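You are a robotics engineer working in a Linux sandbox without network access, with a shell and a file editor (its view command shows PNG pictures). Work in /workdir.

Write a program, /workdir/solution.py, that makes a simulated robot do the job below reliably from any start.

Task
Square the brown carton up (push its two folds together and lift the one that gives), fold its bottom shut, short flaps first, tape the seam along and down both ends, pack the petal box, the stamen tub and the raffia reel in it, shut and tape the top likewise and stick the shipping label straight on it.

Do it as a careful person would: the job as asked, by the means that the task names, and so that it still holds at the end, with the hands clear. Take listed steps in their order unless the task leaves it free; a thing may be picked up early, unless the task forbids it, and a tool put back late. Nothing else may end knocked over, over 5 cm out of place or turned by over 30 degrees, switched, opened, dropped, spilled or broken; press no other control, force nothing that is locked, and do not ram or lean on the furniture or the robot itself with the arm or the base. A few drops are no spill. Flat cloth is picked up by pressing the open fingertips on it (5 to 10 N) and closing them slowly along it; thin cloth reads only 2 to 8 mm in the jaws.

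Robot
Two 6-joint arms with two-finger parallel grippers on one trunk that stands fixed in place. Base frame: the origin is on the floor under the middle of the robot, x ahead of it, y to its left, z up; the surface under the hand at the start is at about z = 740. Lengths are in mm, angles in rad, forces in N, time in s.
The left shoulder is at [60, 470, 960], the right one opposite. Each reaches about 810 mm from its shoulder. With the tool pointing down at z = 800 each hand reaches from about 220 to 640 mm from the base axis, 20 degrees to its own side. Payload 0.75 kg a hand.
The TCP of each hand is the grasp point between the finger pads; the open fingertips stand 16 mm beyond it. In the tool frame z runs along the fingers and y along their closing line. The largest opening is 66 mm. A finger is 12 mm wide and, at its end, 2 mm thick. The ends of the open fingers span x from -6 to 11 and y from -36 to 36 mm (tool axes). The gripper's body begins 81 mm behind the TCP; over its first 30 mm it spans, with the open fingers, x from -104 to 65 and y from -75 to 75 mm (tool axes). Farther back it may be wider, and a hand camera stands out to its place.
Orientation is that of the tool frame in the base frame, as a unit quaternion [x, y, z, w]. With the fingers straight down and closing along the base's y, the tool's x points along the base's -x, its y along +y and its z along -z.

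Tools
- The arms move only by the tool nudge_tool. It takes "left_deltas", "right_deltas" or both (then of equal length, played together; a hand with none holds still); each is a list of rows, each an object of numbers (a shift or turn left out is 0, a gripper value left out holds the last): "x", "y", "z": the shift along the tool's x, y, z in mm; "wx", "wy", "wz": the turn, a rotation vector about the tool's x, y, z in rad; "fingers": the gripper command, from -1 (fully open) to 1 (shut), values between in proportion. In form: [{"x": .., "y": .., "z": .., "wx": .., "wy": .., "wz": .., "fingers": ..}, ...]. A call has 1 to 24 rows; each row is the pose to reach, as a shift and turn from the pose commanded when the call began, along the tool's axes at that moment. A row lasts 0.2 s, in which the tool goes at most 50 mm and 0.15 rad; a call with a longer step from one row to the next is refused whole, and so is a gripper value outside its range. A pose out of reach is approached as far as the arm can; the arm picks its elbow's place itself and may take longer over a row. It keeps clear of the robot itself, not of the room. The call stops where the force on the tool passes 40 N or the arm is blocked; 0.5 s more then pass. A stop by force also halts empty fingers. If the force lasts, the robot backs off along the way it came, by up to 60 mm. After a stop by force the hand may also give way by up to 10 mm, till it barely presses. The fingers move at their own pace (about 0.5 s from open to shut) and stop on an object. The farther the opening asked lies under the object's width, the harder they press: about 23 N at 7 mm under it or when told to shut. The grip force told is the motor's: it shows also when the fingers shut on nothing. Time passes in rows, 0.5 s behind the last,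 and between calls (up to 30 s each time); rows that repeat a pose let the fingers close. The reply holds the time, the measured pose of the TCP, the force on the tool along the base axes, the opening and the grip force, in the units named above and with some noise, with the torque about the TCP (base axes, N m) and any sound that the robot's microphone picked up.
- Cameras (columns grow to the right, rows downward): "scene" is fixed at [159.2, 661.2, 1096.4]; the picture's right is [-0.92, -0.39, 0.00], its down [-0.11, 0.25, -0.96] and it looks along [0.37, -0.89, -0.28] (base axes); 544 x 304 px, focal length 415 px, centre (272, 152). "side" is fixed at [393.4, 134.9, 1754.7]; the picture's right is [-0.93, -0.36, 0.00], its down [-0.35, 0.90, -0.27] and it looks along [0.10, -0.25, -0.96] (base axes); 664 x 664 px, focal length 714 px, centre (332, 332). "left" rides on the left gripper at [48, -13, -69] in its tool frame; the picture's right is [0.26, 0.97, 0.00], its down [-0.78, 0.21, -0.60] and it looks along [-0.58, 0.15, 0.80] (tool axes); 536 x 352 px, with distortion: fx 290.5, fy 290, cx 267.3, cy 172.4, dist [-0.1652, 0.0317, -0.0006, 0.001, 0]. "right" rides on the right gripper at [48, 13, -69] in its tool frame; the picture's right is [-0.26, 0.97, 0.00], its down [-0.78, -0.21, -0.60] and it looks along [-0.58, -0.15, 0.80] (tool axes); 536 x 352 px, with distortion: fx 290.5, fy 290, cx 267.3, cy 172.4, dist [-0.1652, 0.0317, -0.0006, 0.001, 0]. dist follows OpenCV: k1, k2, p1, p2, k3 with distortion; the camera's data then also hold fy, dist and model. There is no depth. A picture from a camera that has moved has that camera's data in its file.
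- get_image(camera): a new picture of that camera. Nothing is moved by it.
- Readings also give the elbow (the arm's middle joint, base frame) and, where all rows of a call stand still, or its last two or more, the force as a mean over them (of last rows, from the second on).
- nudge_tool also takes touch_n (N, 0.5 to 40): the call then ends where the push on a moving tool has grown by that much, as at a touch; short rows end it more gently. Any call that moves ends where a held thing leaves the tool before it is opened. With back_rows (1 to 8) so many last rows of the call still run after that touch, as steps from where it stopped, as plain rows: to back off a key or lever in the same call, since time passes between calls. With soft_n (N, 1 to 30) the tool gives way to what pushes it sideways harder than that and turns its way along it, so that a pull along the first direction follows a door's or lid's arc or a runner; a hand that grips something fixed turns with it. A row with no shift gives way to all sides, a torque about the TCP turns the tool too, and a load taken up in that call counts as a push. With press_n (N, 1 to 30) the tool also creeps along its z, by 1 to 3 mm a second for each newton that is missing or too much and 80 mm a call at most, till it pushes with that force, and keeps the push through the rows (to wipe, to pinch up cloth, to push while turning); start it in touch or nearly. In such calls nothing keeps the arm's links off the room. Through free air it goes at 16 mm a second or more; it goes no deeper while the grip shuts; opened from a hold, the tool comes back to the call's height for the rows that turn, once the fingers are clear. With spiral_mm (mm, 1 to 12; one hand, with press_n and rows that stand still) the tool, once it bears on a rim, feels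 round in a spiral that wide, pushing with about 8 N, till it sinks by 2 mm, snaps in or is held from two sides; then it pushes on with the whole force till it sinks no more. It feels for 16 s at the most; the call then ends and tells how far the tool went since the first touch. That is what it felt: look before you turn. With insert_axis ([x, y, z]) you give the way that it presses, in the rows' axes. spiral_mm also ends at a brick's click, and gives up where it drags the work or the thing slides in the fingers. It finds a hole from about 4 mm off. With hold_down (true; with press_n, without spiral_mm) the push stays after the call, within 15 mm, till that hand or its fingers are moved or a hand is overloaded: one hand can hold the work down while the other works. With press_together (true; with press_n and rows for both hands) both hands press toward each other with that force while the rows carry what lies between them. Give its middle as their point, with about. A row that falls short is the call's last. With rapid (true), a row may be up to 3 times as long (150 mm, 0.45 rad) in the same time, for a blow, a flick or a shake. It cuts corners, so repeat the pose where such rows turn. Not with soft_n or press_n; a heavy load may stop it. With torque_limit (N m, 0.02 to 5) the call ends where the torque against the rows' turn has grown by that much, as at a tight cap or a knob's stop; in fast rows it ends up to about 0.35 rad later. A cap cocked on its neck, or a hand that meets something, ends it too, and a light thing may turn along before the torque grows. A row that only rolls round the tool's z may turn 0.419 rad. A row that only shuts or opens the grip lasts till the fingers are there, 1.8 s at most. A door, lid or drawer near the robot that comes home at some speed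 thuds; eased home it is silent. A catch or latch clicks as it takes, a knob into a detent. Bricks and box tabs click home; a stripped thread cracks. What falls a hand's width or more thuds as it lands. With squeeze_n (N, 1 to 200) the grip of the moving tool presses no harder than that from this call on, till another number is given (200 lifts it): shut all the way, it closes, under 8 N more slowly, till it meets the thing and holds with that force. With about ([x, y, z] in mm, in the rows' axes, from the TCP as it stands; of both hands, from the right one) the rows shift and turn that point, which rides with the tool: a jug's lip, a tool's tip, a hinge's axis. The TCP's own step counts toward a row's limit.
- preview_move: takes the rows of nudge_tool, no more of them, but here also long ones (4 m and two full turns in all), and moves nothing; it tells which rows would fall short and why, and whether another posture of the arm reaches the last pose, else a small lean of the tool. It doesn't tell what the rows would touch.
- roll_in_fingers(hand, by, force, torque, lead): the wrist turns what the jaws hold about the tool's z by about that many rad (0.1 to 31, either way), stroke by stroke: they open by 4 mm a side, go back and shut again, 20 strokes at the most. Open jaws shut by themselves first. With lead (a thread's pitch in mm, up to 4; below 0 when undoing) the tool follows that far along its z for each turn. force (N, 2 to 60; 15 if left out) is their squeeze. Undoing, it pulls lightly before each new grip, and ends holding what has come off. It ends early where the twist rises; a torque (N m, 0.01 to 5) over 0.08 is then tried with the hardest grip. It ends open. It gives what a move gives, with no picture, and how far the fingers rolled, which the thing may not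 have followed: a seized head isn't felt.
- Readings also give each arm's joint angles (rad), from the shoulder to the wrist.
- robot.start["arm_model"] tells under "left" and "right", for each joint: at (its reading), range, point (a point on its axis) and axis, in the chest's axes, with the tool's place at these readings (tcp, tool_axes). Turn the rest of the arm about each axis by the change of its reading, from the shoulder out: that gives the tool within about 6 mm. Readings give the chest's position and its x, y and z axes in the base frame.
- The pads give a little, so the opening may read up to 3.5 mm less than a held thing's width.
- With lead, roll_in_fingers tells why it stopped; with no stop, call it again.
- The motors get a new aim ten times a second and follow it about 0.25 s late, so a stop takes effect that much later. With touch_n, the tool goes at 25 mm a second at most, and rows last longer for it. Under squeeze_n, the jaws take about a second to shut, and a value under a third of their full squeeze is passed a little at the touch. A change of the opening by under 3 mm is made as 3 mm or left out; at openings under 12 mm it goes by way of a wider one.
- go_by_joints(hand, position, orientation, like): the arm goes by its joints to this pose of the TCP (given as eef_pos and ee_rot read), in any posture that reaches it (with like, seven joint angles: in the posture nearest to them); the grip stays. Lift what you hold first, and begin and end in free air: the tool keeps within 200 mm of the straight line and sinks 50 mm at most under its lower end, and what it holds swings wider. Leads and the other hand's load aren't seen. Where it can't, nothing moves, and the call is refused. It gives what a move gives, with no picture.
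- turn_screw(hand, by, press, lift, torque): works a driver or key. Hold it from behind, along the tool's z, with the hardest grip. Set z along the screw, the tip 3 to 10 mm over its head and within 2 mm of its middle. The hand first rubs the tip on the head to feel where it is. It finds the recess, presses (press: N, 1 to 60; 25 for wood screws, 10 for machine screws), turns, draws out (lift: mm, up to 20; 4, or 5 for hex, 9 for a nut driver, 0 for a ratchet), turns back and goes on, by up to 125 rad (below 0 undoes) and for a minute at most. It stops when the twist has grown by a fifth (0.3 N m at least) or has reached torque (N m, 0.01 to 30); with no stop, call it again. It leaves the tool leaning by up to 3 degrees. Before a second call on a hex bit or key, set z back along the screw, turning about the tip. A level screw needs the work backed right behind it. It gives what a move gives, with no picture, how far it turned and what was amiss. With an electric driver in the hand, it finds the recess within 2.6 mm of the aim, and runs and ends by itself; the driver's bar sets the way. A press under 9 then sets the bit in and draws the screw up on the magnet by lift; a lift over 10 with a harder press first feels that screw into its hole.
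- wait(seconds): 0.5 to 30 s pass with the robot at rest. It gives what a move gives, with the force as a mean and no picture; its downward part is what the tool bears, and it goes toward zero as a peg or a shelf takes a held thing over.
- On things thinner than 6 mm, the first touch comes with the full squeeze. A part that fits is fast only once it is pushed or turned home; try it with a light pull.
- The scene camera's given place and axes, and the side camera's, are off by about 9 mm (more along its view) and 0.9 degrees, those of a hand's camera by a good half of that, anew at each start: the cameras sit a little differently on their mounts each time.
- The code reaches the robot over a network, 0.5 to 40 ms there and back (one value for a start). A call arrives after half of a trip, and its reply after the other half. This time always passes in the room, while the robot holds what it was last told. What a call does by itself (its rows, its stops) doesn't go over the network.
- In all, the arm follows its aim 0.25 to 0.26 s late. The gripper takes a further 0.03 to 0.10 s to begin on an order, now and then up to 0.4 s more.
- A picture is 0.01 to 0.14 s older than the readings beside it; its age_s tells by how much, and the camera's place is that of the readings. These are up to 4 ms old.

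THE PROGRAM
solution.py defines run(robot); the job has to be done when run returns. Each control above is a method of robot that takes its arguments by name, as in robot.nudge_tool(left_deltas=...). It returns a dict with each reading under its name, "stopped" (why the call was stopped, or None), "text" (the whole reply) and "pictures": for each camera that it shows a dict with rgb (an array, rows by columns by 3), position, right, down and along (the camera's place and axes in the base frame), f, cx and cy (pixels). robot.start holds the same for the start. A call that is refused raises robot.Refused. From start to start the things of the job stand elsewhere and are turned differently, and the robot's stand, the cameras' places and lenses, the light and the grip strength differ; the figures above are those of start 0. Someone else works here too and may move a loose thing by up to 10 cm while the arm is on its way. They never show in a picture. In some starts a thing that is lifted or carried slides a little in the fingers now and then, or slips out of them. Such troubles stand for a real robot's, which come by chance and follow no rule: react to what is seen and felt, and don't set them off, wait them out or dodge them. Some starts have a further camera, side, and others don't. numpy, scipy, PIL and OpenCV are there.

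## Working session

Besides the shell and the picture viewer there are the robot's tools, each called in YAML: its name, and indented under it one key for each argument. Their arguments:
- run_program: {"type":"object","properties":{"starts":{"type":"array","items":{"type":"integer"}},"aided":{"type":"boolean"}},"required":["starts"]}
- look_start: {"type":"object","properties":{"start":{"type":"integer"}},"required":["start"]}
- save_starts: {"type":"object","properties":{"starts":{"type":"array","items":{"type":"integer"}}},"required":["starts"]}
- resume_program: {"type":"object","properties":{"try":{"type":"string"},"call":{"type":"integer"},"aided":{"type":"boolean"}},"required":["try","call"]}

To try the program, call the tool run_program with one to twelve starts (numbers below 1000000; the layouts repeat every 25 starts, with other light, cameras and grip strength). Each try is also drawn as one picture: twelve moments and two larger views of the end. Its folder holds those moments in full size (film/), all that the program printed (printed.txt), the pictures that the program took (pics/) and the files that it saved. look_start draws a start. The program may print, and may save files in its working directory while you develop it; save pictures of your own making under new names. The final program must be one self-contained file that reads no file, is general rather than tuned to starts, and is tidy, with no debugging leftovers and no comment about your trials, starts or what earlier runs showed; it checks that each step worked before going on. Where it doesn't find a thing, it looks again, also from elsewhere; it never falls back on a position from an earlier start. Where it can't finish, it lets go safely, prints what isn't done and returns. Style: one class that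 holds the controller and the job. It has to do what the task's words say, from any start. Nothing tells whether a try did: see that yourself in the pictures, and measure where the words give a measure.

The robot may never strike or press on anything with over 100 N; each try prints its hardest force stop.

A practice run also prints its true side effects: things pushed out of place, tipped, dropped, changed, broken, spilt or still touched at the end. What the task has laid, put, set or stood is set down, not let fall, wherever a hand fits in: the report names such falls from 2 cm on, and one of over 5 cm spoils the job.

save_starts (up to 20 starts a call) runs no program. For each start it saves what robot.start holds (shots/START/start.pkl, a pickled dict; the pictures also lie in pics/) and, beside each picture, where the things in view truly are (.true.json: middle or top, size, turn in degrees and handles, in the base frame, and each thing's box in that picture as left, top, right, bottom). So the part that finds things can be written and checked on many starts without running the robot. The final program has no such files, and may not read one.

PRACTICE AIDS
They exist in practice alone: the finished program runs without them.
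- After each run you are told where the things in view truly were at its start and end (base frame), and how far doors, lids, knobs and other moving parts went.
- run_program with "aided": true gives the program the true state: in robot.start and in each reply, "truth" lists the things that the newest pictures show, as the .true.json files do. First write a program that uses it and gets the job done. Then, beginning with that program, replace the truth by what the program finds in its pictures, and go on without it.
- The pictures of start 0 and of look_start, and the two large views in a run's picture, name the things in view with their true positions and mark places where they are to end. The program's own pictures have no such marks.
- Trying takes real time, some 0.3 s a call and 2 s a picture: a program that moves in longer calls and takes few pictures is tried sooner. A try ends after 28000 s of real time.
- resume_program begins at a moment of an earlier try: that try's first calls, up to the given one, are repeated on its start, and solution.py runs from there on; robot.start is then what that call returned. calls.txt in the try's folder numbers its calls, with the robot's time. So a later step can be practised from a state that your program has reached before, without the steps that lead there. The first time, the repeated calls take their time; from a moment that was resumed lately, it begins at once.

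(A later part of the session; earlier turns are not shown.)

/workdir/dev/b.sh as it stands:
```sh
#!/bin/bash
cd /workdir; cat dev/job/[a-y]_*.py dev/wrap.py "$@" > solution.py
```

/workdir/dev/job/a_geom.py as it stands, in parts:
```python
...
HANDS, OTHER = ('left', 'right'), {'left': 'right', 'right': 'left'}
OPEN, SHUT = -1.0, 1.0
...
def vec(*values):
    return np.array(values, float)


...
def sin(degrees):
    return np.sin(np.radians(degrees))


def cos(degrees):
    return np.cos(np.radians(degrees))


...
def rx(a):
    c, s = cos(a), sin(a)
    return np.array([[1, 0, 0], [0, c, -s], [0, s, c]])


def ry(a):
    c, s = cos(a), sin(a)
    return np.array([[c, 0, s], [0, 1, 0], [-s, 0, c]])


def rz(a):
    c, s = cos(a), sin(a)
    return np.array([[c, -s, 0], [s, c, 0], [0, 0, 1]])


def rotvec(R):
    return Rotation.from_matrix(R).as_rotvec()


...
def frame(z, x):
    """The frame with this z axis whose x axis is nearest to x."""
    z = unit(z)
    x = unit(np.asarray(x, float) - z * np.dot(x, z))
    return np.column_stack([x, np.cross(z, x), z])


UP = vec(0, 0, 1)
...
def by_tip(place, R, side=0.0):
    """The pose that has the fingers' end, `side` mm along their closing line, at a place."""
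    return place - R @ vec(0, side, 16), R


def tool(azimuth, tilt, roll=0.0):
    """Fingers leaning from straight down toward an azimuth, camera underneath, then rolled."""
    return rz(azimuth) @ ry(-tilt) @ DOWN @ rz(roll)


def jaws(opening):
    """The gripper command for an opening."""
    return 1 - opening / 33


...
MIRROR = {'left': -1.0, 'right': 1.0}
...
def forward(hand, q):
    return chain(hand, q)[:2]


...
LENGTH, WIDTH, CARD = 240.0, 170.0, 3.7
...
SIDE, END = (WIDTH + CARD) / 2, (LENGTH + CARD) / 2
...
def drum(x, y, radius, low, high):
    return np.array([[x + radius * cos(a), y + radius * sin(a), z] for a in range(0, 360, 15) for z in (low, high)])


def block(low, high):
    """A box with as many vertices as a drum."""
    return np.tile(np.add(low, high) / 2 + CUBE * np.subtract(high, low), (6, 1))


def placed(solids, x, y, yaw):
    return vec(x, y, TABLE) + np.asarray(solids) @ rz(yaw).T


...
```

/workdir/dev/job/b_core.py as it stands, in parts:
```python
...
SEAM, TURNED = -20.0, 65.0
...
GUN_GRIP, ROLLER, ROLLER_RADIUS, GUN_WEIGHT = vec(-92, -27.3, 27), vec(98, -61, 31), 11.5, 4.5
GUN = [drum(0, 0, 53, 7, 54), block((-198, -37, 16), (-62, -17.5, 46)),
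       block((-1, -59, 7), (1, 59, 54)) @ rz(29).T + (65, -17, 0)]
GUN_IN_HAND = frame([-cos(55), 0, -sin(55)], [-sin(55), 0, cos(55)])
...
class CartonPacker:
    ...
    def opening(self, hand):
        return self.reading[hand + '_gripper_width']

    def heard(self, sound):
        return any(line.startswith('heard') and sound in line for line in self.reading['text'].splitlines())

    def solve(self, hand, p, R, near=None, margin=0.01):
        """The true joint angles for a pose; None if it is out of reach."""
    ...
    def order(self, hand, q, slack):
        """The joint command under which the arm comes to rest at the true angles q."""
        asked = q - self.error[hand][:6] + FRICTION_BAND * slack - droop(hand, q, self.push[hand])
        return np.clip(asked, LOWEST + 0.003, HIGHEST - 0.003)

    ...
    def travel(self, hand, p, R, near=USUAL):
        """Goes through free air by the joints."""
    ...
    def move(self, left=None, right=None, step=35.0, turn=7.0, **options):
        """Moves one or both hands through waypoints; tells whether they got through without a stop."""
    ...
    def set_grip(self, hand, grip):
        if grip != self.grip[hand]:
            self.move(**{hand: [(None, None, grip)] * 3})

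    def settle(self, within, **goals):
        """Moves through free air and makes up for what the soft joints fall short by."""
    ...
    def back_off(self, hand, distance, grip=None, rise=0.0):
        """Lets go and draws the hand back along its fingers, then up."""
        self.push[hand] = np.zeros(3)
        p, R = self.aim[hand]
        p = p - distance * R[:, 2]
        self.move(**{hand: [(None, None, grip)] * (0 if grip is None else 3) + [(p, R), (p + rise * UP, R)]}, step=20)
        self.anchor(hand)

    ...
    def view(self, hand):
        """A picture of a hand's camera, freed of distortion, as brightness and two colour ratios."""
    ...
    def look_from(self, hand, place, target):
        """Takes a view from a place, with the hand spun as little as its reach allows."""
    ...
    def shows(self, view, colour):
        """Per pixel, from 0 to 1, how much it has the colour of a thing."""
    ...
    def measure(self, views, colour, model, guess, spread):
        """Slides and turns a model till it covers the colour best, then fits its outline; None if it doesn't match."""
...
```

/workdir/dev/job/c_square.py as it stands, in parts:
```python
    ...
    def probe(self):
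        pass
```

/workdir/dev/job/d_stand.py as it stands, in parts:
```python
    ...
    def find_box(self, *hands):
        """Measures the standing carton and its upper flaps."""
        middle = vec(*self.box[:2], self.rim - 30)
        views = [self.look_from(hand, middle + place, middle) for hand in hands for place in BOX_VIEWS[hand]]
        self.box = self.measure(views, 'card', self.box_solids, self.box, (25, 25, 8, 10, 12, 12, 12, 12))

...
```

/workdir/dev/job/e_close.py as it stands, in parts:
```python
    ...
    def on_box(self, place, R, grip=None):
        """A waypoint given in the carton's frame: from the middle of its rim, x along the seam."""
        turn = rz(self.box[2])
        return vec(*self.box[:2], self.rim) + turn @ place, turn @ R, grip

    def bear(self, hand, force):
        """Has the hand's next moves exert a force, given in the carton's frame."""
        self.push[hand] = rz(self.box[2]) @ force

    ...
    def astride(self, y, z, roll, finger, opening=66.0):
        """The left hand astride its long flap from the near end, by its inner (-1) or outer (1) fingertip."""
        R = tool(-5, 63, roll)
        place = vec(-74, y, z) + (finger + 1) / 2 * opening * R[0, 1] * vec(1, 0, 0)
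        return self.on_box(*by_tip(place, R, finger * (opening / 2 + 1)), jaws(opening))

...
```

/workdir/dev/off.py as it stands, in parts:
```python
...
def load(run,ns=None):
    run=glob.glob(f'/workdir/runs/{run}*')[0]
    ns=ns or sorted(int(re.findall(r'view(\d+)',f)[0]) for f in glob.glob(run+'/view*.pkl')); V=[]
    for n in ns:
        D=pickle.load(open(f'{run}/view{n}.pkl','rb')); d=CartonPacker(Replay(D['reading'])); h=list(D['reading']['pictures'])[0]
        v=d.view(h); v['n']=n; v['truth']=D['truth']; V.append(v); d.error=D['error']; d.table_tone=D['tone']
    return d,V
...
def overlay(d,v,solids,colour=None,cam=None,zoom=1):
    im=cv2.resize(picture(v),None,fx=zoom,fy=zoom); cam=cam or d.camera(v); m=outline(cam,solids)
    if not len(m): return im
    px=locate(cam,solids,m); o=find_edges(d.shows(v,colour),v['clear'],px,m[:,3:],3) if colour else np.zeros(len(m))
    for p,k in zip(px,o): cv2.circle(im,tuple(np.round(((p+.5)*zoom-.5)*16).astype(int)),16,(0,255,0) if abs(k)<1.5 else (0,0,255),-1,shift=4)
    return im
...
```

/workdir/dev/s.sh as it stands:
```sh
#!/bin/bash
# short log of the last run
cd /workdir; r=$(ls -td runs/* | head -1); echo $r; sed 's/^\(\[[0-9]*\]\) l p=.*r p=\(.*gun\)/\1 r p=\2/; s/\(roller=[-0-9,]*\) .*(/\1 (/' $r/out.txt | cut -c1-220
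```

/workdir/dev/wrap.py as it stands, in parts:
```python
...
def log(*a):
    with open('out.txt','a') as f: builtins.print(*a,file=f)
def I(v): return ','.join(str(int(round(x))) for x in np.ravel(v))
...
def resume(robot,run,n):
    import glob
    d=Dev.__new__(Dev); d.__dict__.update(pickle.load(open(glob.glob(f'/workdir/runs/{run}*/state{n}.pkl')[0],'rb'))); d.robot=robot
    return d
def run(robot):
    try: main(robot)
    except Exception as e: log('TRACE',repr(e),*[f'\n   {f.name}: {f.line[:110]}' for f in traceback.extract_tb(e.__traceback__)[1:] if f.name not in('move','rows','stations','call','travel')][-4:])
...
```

```bash
cd /workdir && cat > dev/f5.py <<'E'
def main(robot):
    d=resume(robot,'092_start9',333)
    wall, top = END + CARD / 2+ROLLER_RADIUS, CARD / 2 + ROLLER_RADIUS
    at=d.roller_at
    def prev(p,R):
        p0,R0=d.command['right']; p,R=forward('right',d.order('right',d.solve('right',p,R),np.zeros(6)))
        row=dict(zip(('x','y','z','wx','wy','wz'),map(float,(*(p-p0)@R0,*rotvec(R0.T@R)))))
        return robot.preview_move(right_deltas=[row])['text'].replace('\n',' ')[:110]
    for dz in (0,-84):
        for l,yaw in ((62,0),(70,0),(70,10),(78,10),(70,20),(80,20)):
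            p,R,_=at(-wall-15,-48+dz,l,yaw); log(dz,l,yaw,I(p),I(p-200*R[:,2]),prev(p,R))
    d.settle(2,right=at(-wall-10,-4,70,8)); d.gprobe()
    w0=d.opening('right'); o=4
    for z,l in ((-4,70),(-16,70),(-28,70)):
        for k in range(4):
            d.move(right=at(-wall+o,z,l,8),step=10); rip=d.heard('rip'); log('cmd',o,z,l); d.gprobe()
            if rip or d.opening('right')>w0+3.5: break
            o+=6
E
bash dev/b.sh dev/f5.py
```

```text
(no output)
```

resume_program:
  try: "092_start9"
  call: 333
  aided: true

```text
start 9: the program ran to its end; ended at 353 s after 34 calls; force stops 0; side effects: carton front bottom is still touched; tape gun is still touched; picture: runs/093_start9/film.png
truly, at the start (base frame, mm): brown carton middle [433.0, -36.0, 742.0], turned -104.0 degrees; petal box middle [319.0, 286.0, 760.0], turned -106.0 degrees; brown carton inside top [390.0, -25.0, 828.0], turned -104.0 degrees; stamen tub middle [453.0, 343.0, 769.0], turned -90.0 degrees; raffia reel middle [442.0, 235.0, 765.0], turned -84.0 degrees; shipping label middle [560.0, 308.0, 815.0], turned -118.0 degrees; brown carton left bottom flap middle [354.0, 19.0, 749.0], turned to 0.0 degrees (shut 90.0, open 0.0); brown carton front bottom flap middle [342.0, -14.0, 742.0], turned to 0.0 degrees (shut 90.0, open 0.0); brown carton left wall middle [441.0, -2.0, 749.0], turned to 2.0 degrees (shut 90.0, open 0.0); brown carton back bottom flap middle [302.0, -179.0, 752.0], turned to 0.0 degrees (shut 90.0, open 0.0); brown carton back wall middle [393.0, -201.0, 752.0], turned to 178.0 degrees (shut 90.0, open 0.0); brown carton left top flap middle [529.0, -23.0, 749.0], turned to 0.0 degrees (shut 90.0, open 0.0); brown carton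 front top flap middle [524.0, -58.0, 742.0], turned to 0.0 degrees (shut 90.0, open 0.0); brown carton back top flap middle [484.0, -223.0, 752.0], turned to 0.0 degrees (shut 90.0, open 0.0); label feeder middle [583.0, 296.0, 777.0], turned -118.0 degrees; carton leaflet middle [776.0, -47.0, 873.0], turned -77.0 degrees
truly, at the end (base frame, mm): brown carton middle [449.0, -67.0, 876.0], turned 163.0 degrees; petal box middle [319.0, 286.0, 760.0], turned -106.0 degrees; brown carton inside top [423.0, -149.0, 921.0], turned 163.0 degrees; stamen tub middle [453.0, 343.0, 769.0], turned -90.0 degrees; raffia reel middle [442.0, 235.0, 765.0], turned -84.0 degrees; shipping label middle [560.0, 308.0, 815.0], turned -118.0 degrees; brown carton front bottom flap middle [436.0, -108.0, 927.0], turned to 90.3 degrees (shut 90.0, open 0.0); red tape gun middle [198.0, -117.0, 966.0], turned -5.0 degrees; brown carton right bottom flap middle [344.0, -126.0, 923.0], turned to 90.0 degrees (shut 90.0, open 0.0); brown carton back bottom flap middle [404.0, -189.0, 927.0], turned to 90.1 degrees (shut 90.0, open 0.0); brown carton left bottom flap middle [495.0, -171.0, 923.0], turned to 90.0 degrees (shut 90.0, open 0.0); brown carton right wall middle [304.0, -112.0, 876.0], turned to 87.8 degrees (shut 90.0, open 0.0); brown carton front top flap middle [449.0, -67.0, 783.0], turned to 0.5 degrees (shut 90.0, open 0.0); brown carton back wall middle [391.0, -230.0, 876.0], turned to 92.2 degrees (shut 90.0, open 0.0); brown carton left wall middle [536.0, -185.0, 876.0], turned to 87.8 degrees (shut 90.0, open 0.0); brown carton right top flap middle [304.0, -112.0, 787.0], turned to 0.4 degrees (shut 90.0, open 0.0)
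truly, parts that move: brown carton left bottom flap turns from 90 (shut) to 0 (open) degrees: 0 at the start, 0 to 90 on the way, 90 at the end; brown carton front bottom flap turns from 90 (shut) to 0 (open) degrees: 0 at the start, 0 to 90.3 on the way, 90.3 at the end; brown carton left wall turns from 90 (shut) to 0 (open) degrees: 2 at the start, 2 to 87.8 on the way, 87.8 at the end; brown carton back bottom flap turns from 90 (shut) to 0 (open) degrees: 0 at the start, 0 to 90.3 on the way, 90.1 at the end; brown carton back wall turns from 90 (shut) to 0 (open) degrees: 178 at the start, 92.2 to 178 on the way, 92.2 at the end; brown carton left top flap turns from 90 (shut) to 0 (open) degrees: 0 at the start, 0 to 0 on the way, 0 at the end; brown carton front top flap turns from 90 (shut) to 0 (open) degrees: 0 at the start, -0.7 to 0.5 on the way, 0.5 at the end; brown carton back top flap turns from 90 (shut) to 0 (open) degrees: 0 at the start, 0 to 0 on the way, 0 at the end
```

```bash
cd /workdir && bash dev/s.sh
```

```text
runs/093_start9
0 62 0 118,-63,1003 -31,-194,1028 every row is in reach
0 70 0 105,-54,980 -50,-181,990 right hand would fall short: row 1 (row 1: the arm would meet the robot's body; short by 57.0 mm and 0.14 rad;
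0 70 10 97,-84,974 -34,-235,982 right hand would fall short: row 1 (row 1: the arm would meet the robot's body; short by 68.0 mm and 0.175 rad
0 78 10 86,-78,948 -48,-226,940 right hand would fall short: row 1 (row 1: the arm would meet the robot's body; short by 103.0 mm and 0.279 ra
0 70 20 95,-115,969 -8,-286,974 right hand would fall short: row 1 (row 1: the arm would meet the robot's body; short by 69.0 mm and 0.227 rad
0 80 20 82,-110,936 -25,-278,922 right hand would fall short: row 1 (row 1: the arm would meet the robot's body; short by 120.0 mm and 0.367 ra
-84 62 0 118,-63,919 -31,-194,944 right hand would fall short: row 1 (row 1: the arm would meet the robot's body; short by 8.0 mm and 0.0 rad; n
-84 70 0 105,-54,896 -50,-181,906 right hand would fall short: row 1 (row 1: the arm would meet the robot's body; short by 107.0 mm and 0.105 ra
-84 70 10 97,-84,890 -34,-235,898 right hand would fall short: row 1 (row 1: the arm would meet the robot's body; short by 120.0 mm and 0.157 ra
-84 78 10 86,-78,864 -48,-226,856 right hand would fall short: row 1 (row 1: the arm would meet the robot's body; short by 165.0 mm and 0.262 ra
-84 70 20 95,-115,885 -8,-286,890 right hand would fall short: row 1 (row 1: the arm would meet the robot's body; short by 111.0 mm and 0.209 ra
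-84 80 20 82,-110,852 -25,-278,838 right hand would fall short: row 1 (row 1: the arm would meet the robot's body; short by 180.0 mm and 0.349 ra
  TEXT 334 ["right hand out of reach, approached as far as the arm can: row 3 (row 3: the arm would meet the robot's body; short by 8.0 mm and 0.035 rad)"]
[334] r p=119,-73,1051 e=0,0,0 F=0,2,0 w=21.8 
  TEXT 335 ["right hand out of reach, approached as far as the arm can: row 1 (row 1: the arm would meet the robot's body; short by 17.0 mm and 0.07 rad)"]
[335] r p=118,-73,1048 e=0,0,0 F=-1,1,-2 w=21.8 
  TEXT 336 ["right hand out of reach, approached as far as the arm can: row 1 (row 1: the arm would meet the robot's body; short by 17.0 mm and 0.07 rad)"]
[336] r p=118,-73,1049 e=0,0,0 F=-1,1,-2 w=21.8 
  TEXT 337 ["right hand out of reach, approached as far as the arm can: row 1 (row 1: the arm would meet the robot's body; short by 18.0 mm and 0.07 rad)"]
[337] r p=118,-73,1048 e=0,0,0 F=-1,0,-2 w=21.8 
  TEXT 338 ["right hand out of reach, approached as far as the arm can: row 1 (row 1: the arm would meet the robot's body; short by 18.0 mm and 0.07 rad)"]
[338] r p=118,-73,1048 e=0,0,0 F=0,1,-2 w=21.8 
[339] r p=118,-73,1048 e=0,0,0 F=0,1,-2 w=21.8 t=346 gun h=13,4,9 tw=-1 pv=1 roller=-152,1,-8 (449,-67,876 163 90)
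  TEXT 340 ["right hand out of reach, approached as far as the arm can: row 1 (row 1: the arm would meet the robot's body; short by 15.0 mm and 0.052 rad)"]
[340] r p=118,-73,1048 e=0,0,0 F=0,-1,-2 w=21.8 
cmd 4 -4 70
[341] r p=118,-73,1048 e=0,0,0 F=0,-1,-2 w=21.8 t=347 gun h=13,4,9 tw=-1 pv=1 roller=-152,1,-8 (449,-67,876 163 90)
cmd 10 -4 70
[343] r p=118,-85,1013 e=-4,0,-6 F=-4,1,0 w=22.6 t=348 gun h=13,5,8 tw=-4 pv=-1 roller=-135,-2,-23 (449,-67,876 163 90)
cmd 16 -4 70
[345] r p=125,-88,1012 e=-2,-1,-8 F=-4,6,-8 w=23.2 t=349 gun h=13,8,8 tw=-8 pv=-1 roller=-135,-7,-37 (449,-67,876 163 90)
cmd 22 -4 70
[347] r p=130,-89,1013 e=-4,0,-6 F=-7,7,-8 w=23.8 t=350 gun h=13,9,8 tw=-10 pv=-2 roller=-135,-7,-42 (449,-67,876 163 90)
  TEXT 348 ['heard: rip']
cmd 28 -16 70
[349] r p=134,-91,1002 e=-5,0,-5 F=-6,2,0 w=24.1 t=351 gun h=14,9,8 tw=-12 pv=-3 roller=-136,-8,-61 (449,-67,876 163 90)
cmd 28 -28 70
[351] r p=134,-91,989 e=-5,0,-6 F=-4,3,0 w=24.4 t=352 gun h=14,10,7 tw=-12 pv=-3 roller=-135,-9,-73 (449,-67,876 163 90)
cmd 34 -28 70
[353] r p=139,-92,990 e=-5,1,-6 F=-8,8,-9 w=24.9 t=352 gun h=14,9,8 tw=-13 pv=-4 roller=-133,-9,-78 (449,-67,876 163 90)
cmd 40 -28 70
[355] r p=144,-93,991 e=-6,1,-5 F=-9,7,-8 w=25.8 t=353 gun h=13,11,7 tw=-15 pv=-4 roller=-134,-11,-82 (449,-67,876 163 90)
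```

```bash
cd /workdir && cp dev/job/f_tape.py tmp/f_tape_old.py && cat > dev/job/f_tape.py <<'E'

    # ------------------------------------------------------------ taping

    def find_gun(self):
        target = placed([-90, 0, 30], *self.gun)
        views = [self.look_from('right', target + place, target) for place in (vec(-90, 0, 300), vec(-90, -90, 230))]
        self.gun = self.measure(views, 'gun', lambda at: placed(GUN, *at), self.gun, (30, 30, 10))

    def gun_grip(self, pitch=0.0, rise=0.0):
        """The right hand's pose at the handle of the gun where it lies."""
        return placed(GUN_GRIP + rise * UP, *self.gun), rz(self.gun[2]) @ ry(pitch) @ GUN_IN_HAND.T

    def roller_at(self, x, z, lean, y=0.0):
        """The right hand's pose that has the roller at a place on the carton, the handle leaning toward its near end.

        The gun is canted a little, which keeps the handle's end resting on the hand.
        """
        axes = rx(10) @ frame([0, -1, 0], [sin(lean), 0, -cos(lean)])
        return self.on_box(vec(x, y, z) - axes @ (ROLLER - self.held_at), axes @ GUN_IN_HAND.T)

    def carry_way(self):
        """The way of the gun from its place on the table to over the carton."""
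        def hanging(place, share, pitch):
            return place, rz(self.gun[2] + share * (self.box[2] - 90 - self.gun[2])) @ ry(pitch) @ GUN_IN_HAND.T

        return [self.gun_grip(24, 90), self.gun_grip(38, 190), hanging(vec(440, -490, 1010), 0.45, 50),
                hanging(vec(460, -450, self.rim + 160), 0.9, 68), self.roller_at(100, 45, 12, -130)]

    def take_gun(self):
        self.find_gun()
        p, R = self.gun_grip(22)
        self.travel('right', p + 110 * UP, R)
        self.settle(1.5, right=(p + 45 * UP, R, OPEN))
        self.move(right=(p, R), step=15)
        self.set_grip('right', SHUT)
        self.held_at = GUN_GRIP - (13, 0, 0)
        self.push['right'] = GUN_WEIGHT * UP
        self.move(right=self.carry_way(), step=30)

    def sight_gun(self):
        """Measures with the left camera how the gun has settled in the jaws."""
        self.settle(2, right=self.roller_at(20, ROLLER_RADIUS + 16, 12))
        p, R = self.pose('right')
        self.held_at = self.measure([self.view('left')], 'gun', lambda at: p + (GUN - at) @ (R @ GUN_IN_HAND).T, self.held_at, (6, 3, 8))

    def tape_seam(self):
        """Rolls the tape on from the middle of the seam to its far end; tells how often it was heard to run."""
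        top, runs = CARD / 2 + ROLLER_RADIUS + 2, 0
        self.settle(2, right=self.roller_at(-12, top + 10, 12))
        self.push['right'] = (GUN_WEIGHT - 9) * UP
        for x in range(-12, 121, 11):
            self.move(right=self.roller_at(x, top, 12, 1), step=6)
            runs += self.heard('rip')
        self.gprobe()
        self.push['right'] = GUN_WEIGHT * UP
        return runs

    def tape_wall(self):
        """Hooks the roller over the far end and draws it against the wall, harder and harder as the gun gives way."""
        wall, depth, aside, runs = END + CARD / 2 + ROLLER_RADIUS, 17, 4.0, 0
        self.move(right=self.roller_at(wall + 8, 22, 18), step=12)
        self.settle(2, right=self.roller_at(wall + 8, -6, 18))
        widest = self.opening('right') + 3.5
        for z, lean in ((-6, 18), (-25, 12), (-44, 5)):
            for _ in range(5):
                depth += 8 * (self.opening('right') < widest)
                self.move(right=self.roller_at(wall - depth, z, lean, aside), step=10)
                aside = (self.aim['right'][0] - self.pose('right')[0]) @ rz(self.box[2])[:, 1]
                if self.heard('rip'):
                    runs += 1
                    break
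            self.gprobe()
        self.move(right=[self.roller_at(wall + 5, -40, 8), self.roller_at(wall + 5, 45, 12, -40)], step=15)
        return runs

    def return_gun(self):
        self.move(right=self.carry_way()[::-1], step=30)
        self.push['right'] = np.zeros(3)
        self.move(right=self.gun_grip(22, 2), step=12)
        self.back_off('right', 0, OPEN, 120)

    def turn_round(self):
        """Turns the shut carton end for end on the table: the fingertips push two opposite walls round, three times."""
        def tips(normal, half, gap, z):
            out = rz(normal) @ vec(half + CARD / 2 + gap, 60 if half == END else 75, 0)
            axes = {'left': tool(normal / 4 - 86, 45), 'right': tool(53 + normal / 5.5, 40)}
            return {hand: (*by_tip(vec(*self.box[:2], self.rim + z) - MIRROR[hand] * out, axes[hand]), SHUT) for hand in HANDS}

        normal = self.box[2] + 90
        for hand, pose in tips(normal, SIDE, 30, 90).items():
            self.travel(hand, *pose[:2])
        for half, last in ((SIDE, SEAM + 170), (END, SEAM + 150), (SIDE, SEAM + 90)):
            self.move(**tips(normal, half, 24, 30))
            self.settle(2, **tips(normal, half, 24, -25))
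            start, way = self.box[:2].copy(), []
            for share in np.linspace(0, 1, 9):
                self.box[:2] = start + share * (self.work - start)
                way.append(tips(normal + share * (last - normal), half, 4, -25))
            way += [tips(last, half, 20, -25), tips(last, half, 22, 30)]
            self.move(**{hand: [poses[hand] for poses in way] for hand in HANDS}, step=12)
            self.probe()
            normal = last - 90
        self.move(**tips(last, SIDE, 40, 130))
        self.box[2] = SEAM

    def hold_seam(self):
        """The left hand presses on the near end of the seam."""
        p, R, grip = self.astride(29, 6, 0, 1, 56)
        self.travel('left', p + 80 * UP, R)
        self.settle(2, left=(p + 20 * UP, R, grip))
        self.bear('left', -24 * UP)
        self.move(left=(p, R), step=8)

    def tape(self):
        """Tapes the seam from its middle and down the far end, turns the carton round and does the other half."""
        for half in range(2):
            if half:
                self.back_off('left', 30, None, 90)
                self.turn_round()
                self.find_box('right')
                self.hold_seam()
            self.take_gun()
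            self.sight_gun()
            log('RUNS', self.tape_seam(), self.tape_wall())
            self.return_gun()
        self.back_off('left', 30, None, 90)
E
python3 - <<'E'
f='/workdir/dev/job/b_core.py'; s=open(f).read()
s=s.replace('''GUN = [drum(0, 0, 53, 7, 54), block((-198, -37, 16), (-62, -17.5, 46)),
       block((-1, -59, 7), (1, 59, 54)) @ rz(29).T + (65, -17, 0)]''','''GUN = np.array([drum(0, 0, 53, 7, 54), block((-198, -37, 16), (-62, -17.5, 46)),
                block((-1, -59, 7), (1, 59, 54)) @ rz(29).T + (65, -17, 0)])''')
open(f,'w').write(s)
E
cat > dev/f4.py <<'E'
def main(robot):
    d=resume(robot,'073_start9',305); d.gun=vec(589.3,-468.8,8.8); d.work=vec(420,-140)
    d.tape(); d.probe(); d.probe(cam='scene')
    c=vec(*d.box[:2],d.rim); d.look_from('right',c+rz(d.box[2])@(200,-160,120),c); d.look_from('right',c+rz(d.box[2])@(-60,-60,260),c)
E
bash dev/b.sh dev/f4.py; cat dev/mock.py | head -30
```

```text
"""kinematic dry run of solution.py: mock.py run call"""
import sys,os,pickle,glob,runpy,traceback,numpy as np
G=runpy.run_path('/workdir/solution.py'); globals().update({k:G[k] for k in('forward','inverse','droop','HANDS','rotmat','Rotation','vec')})
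class Mock:
    class Refused(Exception): pass
    def __init__(s,st):
        s.r=dict(st['reading']); s.start=s.r; s.cmd=dict(st['command'])
        s.q={h:np.delete(np.array(s.r[h+'_joint angles']),2) for h in HANDS}
    def reply(s):
        r=dict(s.r); r.update(stopped=None,text='',pictures={})
        for h in HANDS:
            q=inverse(h,*s.cmd[h],s.q[h])
            if q is not None: s.q[h]=q+droop(h,q,np.zeros(3))
            r[h+'_joint angles']=np.insert(s.q[h],2,0).tolist()
        return r
    def nudge_tool(s,**kw):
        for h in HANDS:
            p,R=s.cmd[h]
            for o in kw.get(h+'_deltas') or []:
                s.cmd[h]=(p+R@vec(*[o.get(k,0) for k in 'xyz']),R@rotmat([o.get(k,0) for k in('wx','wy','wz')]))
                q=inverse(h,*s.cmd[h],s.q[h]); s.q[h]=s.q[h] if q is None else q
        return s.reply()
    def go_by_joints(s,hand,position,orientation,like=None):
        s.cmd[hand]=(vec(*position),Rotation.from_quat(orientation).as_matrix()); s.q[hand]=np.delete(vec(*like),2); return s.reply()
    def wait(s,seconds): return s.reply()
    def get_image(s,camera):
        p=dict(pickle.load(open('/workdir/shots/9/start.pkl','rb'))['pictures'][camera]); return dict(text='',stopped=None,pictures={camera:p})
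st=pickle.load(open(glob.glob(f'/workdir/runs/{sys.argv[1]}*/state{sys.argv[2]}.pkl')[0],'rb'))
G['Dev'].fit=lambda s,v,c,sc,g,sp,r:(np.asarray(g,float),np.zeros(len(g)),999,0)
G['Dev'].measure=lambda s,v,c,m,g,sp,*a,**k:np.asarray(g,float)
```

resume_program:
  try: "073_start9"
  call: 305
  aided: true

```text
start 9: the program ran to its end; ended at 324 s after 22 calls; force stops 0; side effects: carton back bottom is still touched; carton front bottom is still touched; tape gun is still touched; picture: runs/094_start9/film.png
truly, at the start (base frame, mm): brown carton middle [433.0, -36.0, 742.0], turned -104.0 degrees; petal box middle [319.0, 286.0, 760.0], turned -106.0 degrees; brown carton inside top [390.0, -25.0, 828.0], turned -104.0 degrees; stamen tub middle [453.0, 343.0, 769.0], turned -90.0 degrees; raffia reel middle [442.0, 235.0, 765.0], turned -84.0 degrees; shipping label middle [560.0, 308.0, 815.0], turned -118.0 degrees; brown carton left bottom flap middle [354.0, 19.0, 749.0], turned to 0.0 degrees (shut 90.0, open 0.0); brown carton front bottom flap middle [342.0, -14.0, 742.0], turned to 0.0 degrees (shut 90.0, open 0.0); brown carton left wall middle [441.0, -2.0, 749.0], turned to 2.0 degrees (shut 90.0, open 0.0); brown carton back bottom flap middle [302.0, -179.0, 752.0], turned to 0.0 degrees (shut 90.0, open 0.0); brown carton back wall middle [393.0, -201.0, 752.0], turned to 178.0 degrees (shut 90.0, open 0.0); brown carton left top flap middle [529.0, -23.0, 749.0], turned to 0.0 degrees (shut 90.0, open 0.0); brown carton front top flap middle [524.0, -58.0, 742.0], turned to 0.0 degrees (shut 90.0, open 0.0); brown carton back top flap middle [484.0, -223.0, 752.0], turned to 0.0 degrees (shut 90.0, open 0.0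); label feeder middle [583.0, 296.0, 777.0], turned -118.0 degrees; carton leaflet middle [776.0, -47.0, 873.0], turned -77.0 degrees
truly, at the end (base frame, mm): brown carton middle [448.0, -68.0, 876.0], turned 163.0 degrees; petal box middle [319.0, 286.0, 760.0], turned -106.0 degrees; brown carton inside top [422.0, -151.0, 921.0], turned 163.0 degrees; stamen tub middle [453.0, 343.0, 769.0], turned -90.0 degrees; raffia reel middle [442.0, 235.0, 765.0], turned -84.0 degrees; shipping label middle [560.0, 308.0, 815.0], turned -118.0 degrees; brown carton right bottom flap middle [344.0, -128.0, 923.0], turned to 90.0 degrees (shut 90.0, open 0.0); brown carton right wall middle [303.0, -114.0, 876.0], turned to 87.8 degrees (shut 90.0, open 0.0); red tape gun middle [448.0, -187.0, 1106.0], turned 30.0 degrees; brown carton back bottom flap middle [403.0, -191.0, 927.0], turned to 90.3 degrees (shut 90.0, open 0.0); brown carton front bottom flap middle [435.0, -110.0, 927.0], turned to 90.3 degrees (shut 90.0, open 0.0); brown carton back wall middle [390.0, -232.0, 876.0], turned to 92.2 degrees (shut 90.0, open 0.0); brown carton right top flap middle [303.0, -114.0, 786.0], turned to 0.4 degrees (shut 90.0, open 0.0); brown carton left bottom flap middle [495.0, -172.0, 923.0], turned to 90.0 degrees (shut 90.0, open 0.0); brown carton front top flap middle [448.0, -68.0, 783.0], turned to -0.7 degrees (shut 90.0, open 0.0); brown carton left wall middle [535.0, -187.0, 876.0], turned to 87.8 degrees (shut 90.0, open 0.0)
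truly, parts that move: brown carton left bottom flap turns from 90 (shut) to 0 (open) degrees: 0 at the start, 0 to 90 on the way, 90 at the end; brown carton front bottom flap turns from 90 (shut) to 0 (open) degrees: 0 at the start, 0 to 90.3 on the way, 90.3 at the end; brown carton left wall turns from 90 (shut) to 0 (open) degrees: 2 at the start, 2 to 87.8 on the way, 87.8 at the end; brown carton back bottom flap turns from 90 (shut) to 0 (open) degrees: 0 at the start, 0 to 90.3 on the way, 90.3 at the end; brown carton back wall turns from 90 (shut) to 0 (open) degrees: 178 at the start, 92.2 to 178 on the way, 92.2 at the end; brown carton left top flap turns from 90 (shut) to 0 (open) degrees: 0 at the start, 0 to 0 on the way, 0 at the end; brown carton front top flap turns from 90 (shut) to 0 (open) degrees: 0 at the start, -0.7 to 0 on the way, -0.7 at the end; brown carton back top flap turns from 90 (shut) to 0 (open) degrees: 0 at the start, 0 to 2.2 on the way, 2.2 at the end
```

```bash
cd /workdir && bash dev/s.sh | grep -v "heard: rip'"
```

```text
runs/094_start9
  seen gun [ 589.4 -468.5    9. ] [0.4 0.3 0.2] 127 59
  seen gun [-104.6  -19.6   26.4] [1.5 2.3 0.5] 19 53
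TRACE TypeError("unsupported operand type(s) for -: 'float' and 'NoneType'") 
   main: d.tape(); d.probe(); d.probe(cam='scene') 
   tape: log('RUNS', self.tape_seam(), self.tape_wall()) 
   tape_seam: self.settle(2, right=self.roller_at(-12, top + 10, 12)) 
   roller_at: return self.on_box(vec(x, y, z) - axes @ (ROLLER - self.held_at), axes @ GUN_IN_HAND.T)
```

```bash
cd /workdir && cat > tmp/o1.py <<'E'
exec(open('/workdir/dev/off.py').read())
d,V=load('094'); v=V[-1]; st=pickle.load(open(glob.glob('/workdir/runs/094*/state%d.pkl'%v['n'])[0],'rb'))
p,R=d.pose('right')
ims=[overlay(d,v,p+(GUN-at)@(R@GUN_IN_HAND).T,'gun') for at in (vec(-105,-27.3,27),vec(-104.6,-19.6,26.4))]
ims.append(cv2.cvtColor((d.shows(v,'gun')*255*(0.3+0.7*v['clear'])).astype(np.uint8),cv2.COLOR_GRAY2BGR))
cv2.imwrite('/workdir/tmp/a.png',np.hstack([i[:,80:540] for i in ims]))
E
python3 tmp/o1.py
```

```text
(no output)
```

View /workdir/tmp/a.png

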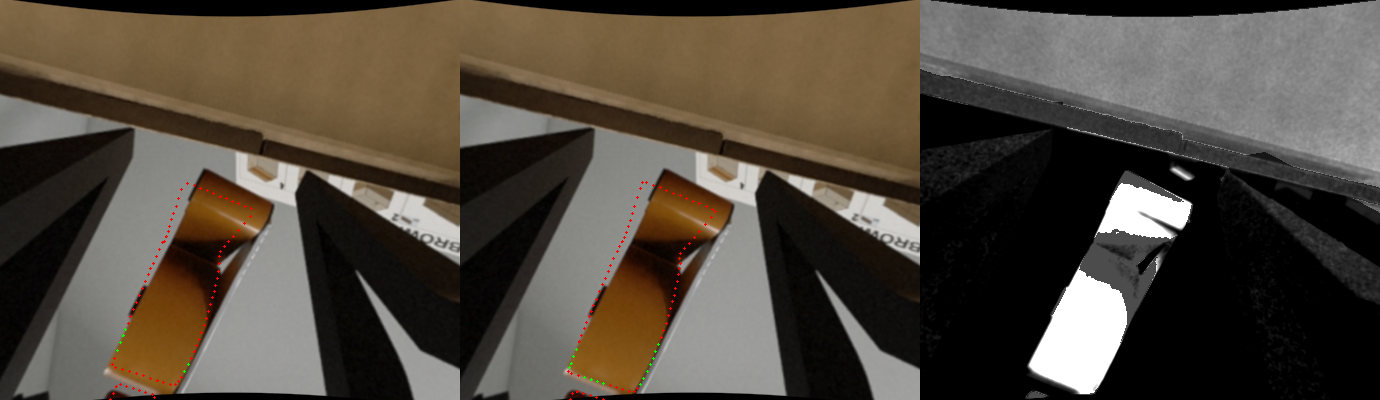

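```bash
cd /workdir; cat dev/job/f_tape.py; cat dev/f4.py; cat tmp/o1.py
```

```text
    # ------------------------------------------------------------ taping

    def find_gun(self):
        target = placed([-90, 0, 30], *self.gun)
        views = [self.look_from('right', target + place, target) for place in (vec(-90, 0, 300), vec(-90, -90, 230))]
        self.gun = self.measure(views, 'gun', lambda at: placed(GUN, *at), self.gun, (30, 30, 10))

    def gun_grip(self, pitch=0.0, rise=0.0):
        """The right hand's pose at the handle of the gun where it lies."""
        return placed(GUN_GRIP + rise * UP, *self.gun), rz(self.gun[2]) @ ry(pitch) @ GUN_IN_HAND.T

    def roller_at(self, x, z, lean, y=0.0):
        """The right hand's pose that has the roller at a place on the carton, the handle leaning toward its near end.

        The gun is canted a little, which keeps the handle's end resting on the hand.
        """
        axes = rx(10) @ frame([0, -1, 0], [sin(lean), 0, -cos(lean)])
        return self.on_box(vec(x, y, z) - axes @ (ROLLER - self.held_at), axes @ GUN_IN_HAND.T)

    def carry_way(self):
        """The way of the gun from its place on the table to over the carton."""
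        def hanging(place, share, pitch):
            return place, rz(self.gun[2] + share * (self.box[2] - 90 - self.gun[2])) @ ry(pitch) @ GUN_IN_HAND.T

        return [self.gun_grip(24, 90), self.gun_grip(38, 190), hanging(vec(440, -490, 1010), 0.45, 50),
                hanging(vec(460, -450, self.rim + 160), 0.9, 68), self.roller_at(100, 45, 12, -130)]

    def take_gun(self):
        self.find_gun()
        p, R = self.gun_grip(22)
        self.travel('right', p + 110 * UP, R)
        self.settle(1.5, right=(p + 45 * UP, R, OPEN))
        self.move(right=(p, R), step=15)
        self.set_grip('right', SHUT)
        self.held_at = GUN_GRIP - (13, 0, 0)
        self.push['right'] = GUN_WEIGHT * UP
        self.move(right=self.carry_way(), step=30)

    def sight_gun(self):
        """Measures with the left camera how the gun has settled in the jaws."""
        self.settle(2, right=self.roller_at(20, ROLLER_RADIUS + 16, 12))
        p, R = self.pose('right')
        self.held_at = self.measure([self.view('left')], 'gun', lambda at: p + (GUN - at) @ (R @ GUN_IN_HAND).T, self.held_at, (6, 3, 8))

    def tape_seam(self):
        """Rolls the tape on from the middle of the seam to its far end; tells how often it was heard to run."""
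        top, runs = CARD / 2 + ROLLER_RADIUS + 2, 0
        self.settle(2, right=self.roller_at(-12, top + 10, 12))
        self.push['right'] = (GUN_WEIGHT - 9) * UP
        for x in range(-12, 121, 11):
            self.move(right=self.roller_at(x, top, 12, 1), step=6)
            runs += self.heard('rip')
        self.gprobe()
        self.push['right'] = GUN_WEIGHT * UP
        return runs

    def tape_wall(self):
        """Hooks the roller over the far end and draws it against the wall, harder and harder as the gun gives way."""
        wall, depth, aside, runs = END + CARD / 2 + ROLLER_RADIUS, 17, 4.0, 0
        self.move(right=self.roller_at(wall + 8, 22, 18), step=12)
        self.settle(2, right=self.roller_at(wall + 8, -6, 18))
        widest = self.opening('right') + 3.5
        for z, lean in ((-6, 18), (-25, 12), (-44, 5)):
            for _ in range(5):
                depth += 8 * (self.opening('right') < widest)
                self.move(right=self.roller_at(wall - depth, z, lean, aside), step=10)
                aside = (self.aim['right'][0] - self.pose('right')[0]) @ rz(self.box[2])[:, 1]
                if self.heard('rip'):
                    runs += 1
                    break
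            self.gprobe()
        self.move(right=[self.roller_at(wall + 5, -40, 8), self.roller_at(wall + 5, 45, 12, -40)], step=15)
        return runs

    def return_gun(self):
        self.move(right=self.carry_way()[::-1], step=30)
        self.push['right'] = np.zeros(3)
        self.move(right=self.gun_grip(22, 2), step=12)
        self.back_off('right', 0, OPEN, 120)

    def turn_round(self):
        """Turns the shut carton end for end on the table: the fingertips push two opposite walls round, three times."""
        def tips(normal, half, gap, z):
            out = rz(normal) @ vec(half + CARD / 2 + gap, 60 if half == END else 75, 0)
            axes = {'left': tool(normal / 4 - 86, 45), 'right': tool(53 + normal / 5.5, 40)}
            return {hand: (*by_tip(vec(*self.box[:2], self.rim + z) - MIRROR[hand] * out, axes[hand]), SHUT) for hand in HANDS}

        normal = self.box[2] + 90
        for hand, pose in tips(normal, SIDE, 30, 90).items():
            self.travel(hand, *pose[:2])
        for half, last in ((SIDE, SEAM + 170), (END, SEAM + 150), (SIDE, SEAM + 90)):
            self.move(**tips(normal, half, 24, 30))
            self.settle(2, **tips(normal, half, 24, -25))
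            start, way = self.box[:2].copy(), []
            for share in np.linspace(0, 1, 9):
                self.box[:2] = start + share * (self.work - start)
                way.append(tips(normal + share * (last - normal), half, 4, -25))
            way += [tips(last, half, 20, -25), tips(last, half, 22, 30)]
            self.move(**{hand: [poses[hand] for poses in way] for hand in HANDS}, step=12)
            self.probe()
            normal = last - 90
        self.move(**tips(last, SIDE, 40, 130))
        self.box[2] = SEAM

    def hold_seam(self):
        """The left hand presses on the near end of the seam."""
        p, R, grip = self.astride(29, 6, 0, 1, 56)
        self.travel('left', p + 80 * UP, R)
        self.settle(2, left=(p + 20 * UP, R, grip))
        self.bear('left', -24 * UP)
        self.move(left=(p, R), step=8)

    def tape(self):
        """Tapes the seam from its middle and down the far end, turns the carton round and does the other half."""
        for half in range(2):
            if half:
                self.back_off('left', 30, None, 90)
                self.turn_round()
                self.find_box('right')
                self.hold_seam()
            self.take_gun()
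            self.sight_gun()
            log('RUNS', self.tape_seam(), self.tape_wall())
            self.return_gun()
        self.back_off('left', 30, None, 90)
def main(robot):
    d=resume(robot,'073_start9',305); d.gun=vec(589.3,-468.8,8.8); d.work=vec(420,-140)
    d.tape(); d.probe(); d.probe(cam='scene')
    c=vec(*d.box[:2],d.rim); d.look_from('right',c+rz(d.box[2])@(200,-160,120),c); d.look_from('right',c+rz(d.box[2])@(-60,-60,260),c)
exec(open('/workdir/dev/off.py').read())
d,V=load('094'); v=V[-1]; st=pickle.load(open(glob.glob('/workdir/runs/094*/state%d.pkl'%v['n'])[0],'rb'))
p,R=d.pose('right')
ims=[overlay(d,v,p+(GUN-at)@(R@GUN_IN_HAND).T,'gun') for at in (vec(-105,-27.3,27),vec(-104.6,-19.6,26.4))]
ims.append(cv2.cvtColor((d.shows(v,'gun')*255*(0.3+0.7*v['clear'])).astype(np.uint8),cv2.COLOR_GRAY2BGR))
cv2.imwrite('/workdir/tmp/a.png',np.hstack([i[:,80:540] for i in ims]))
```

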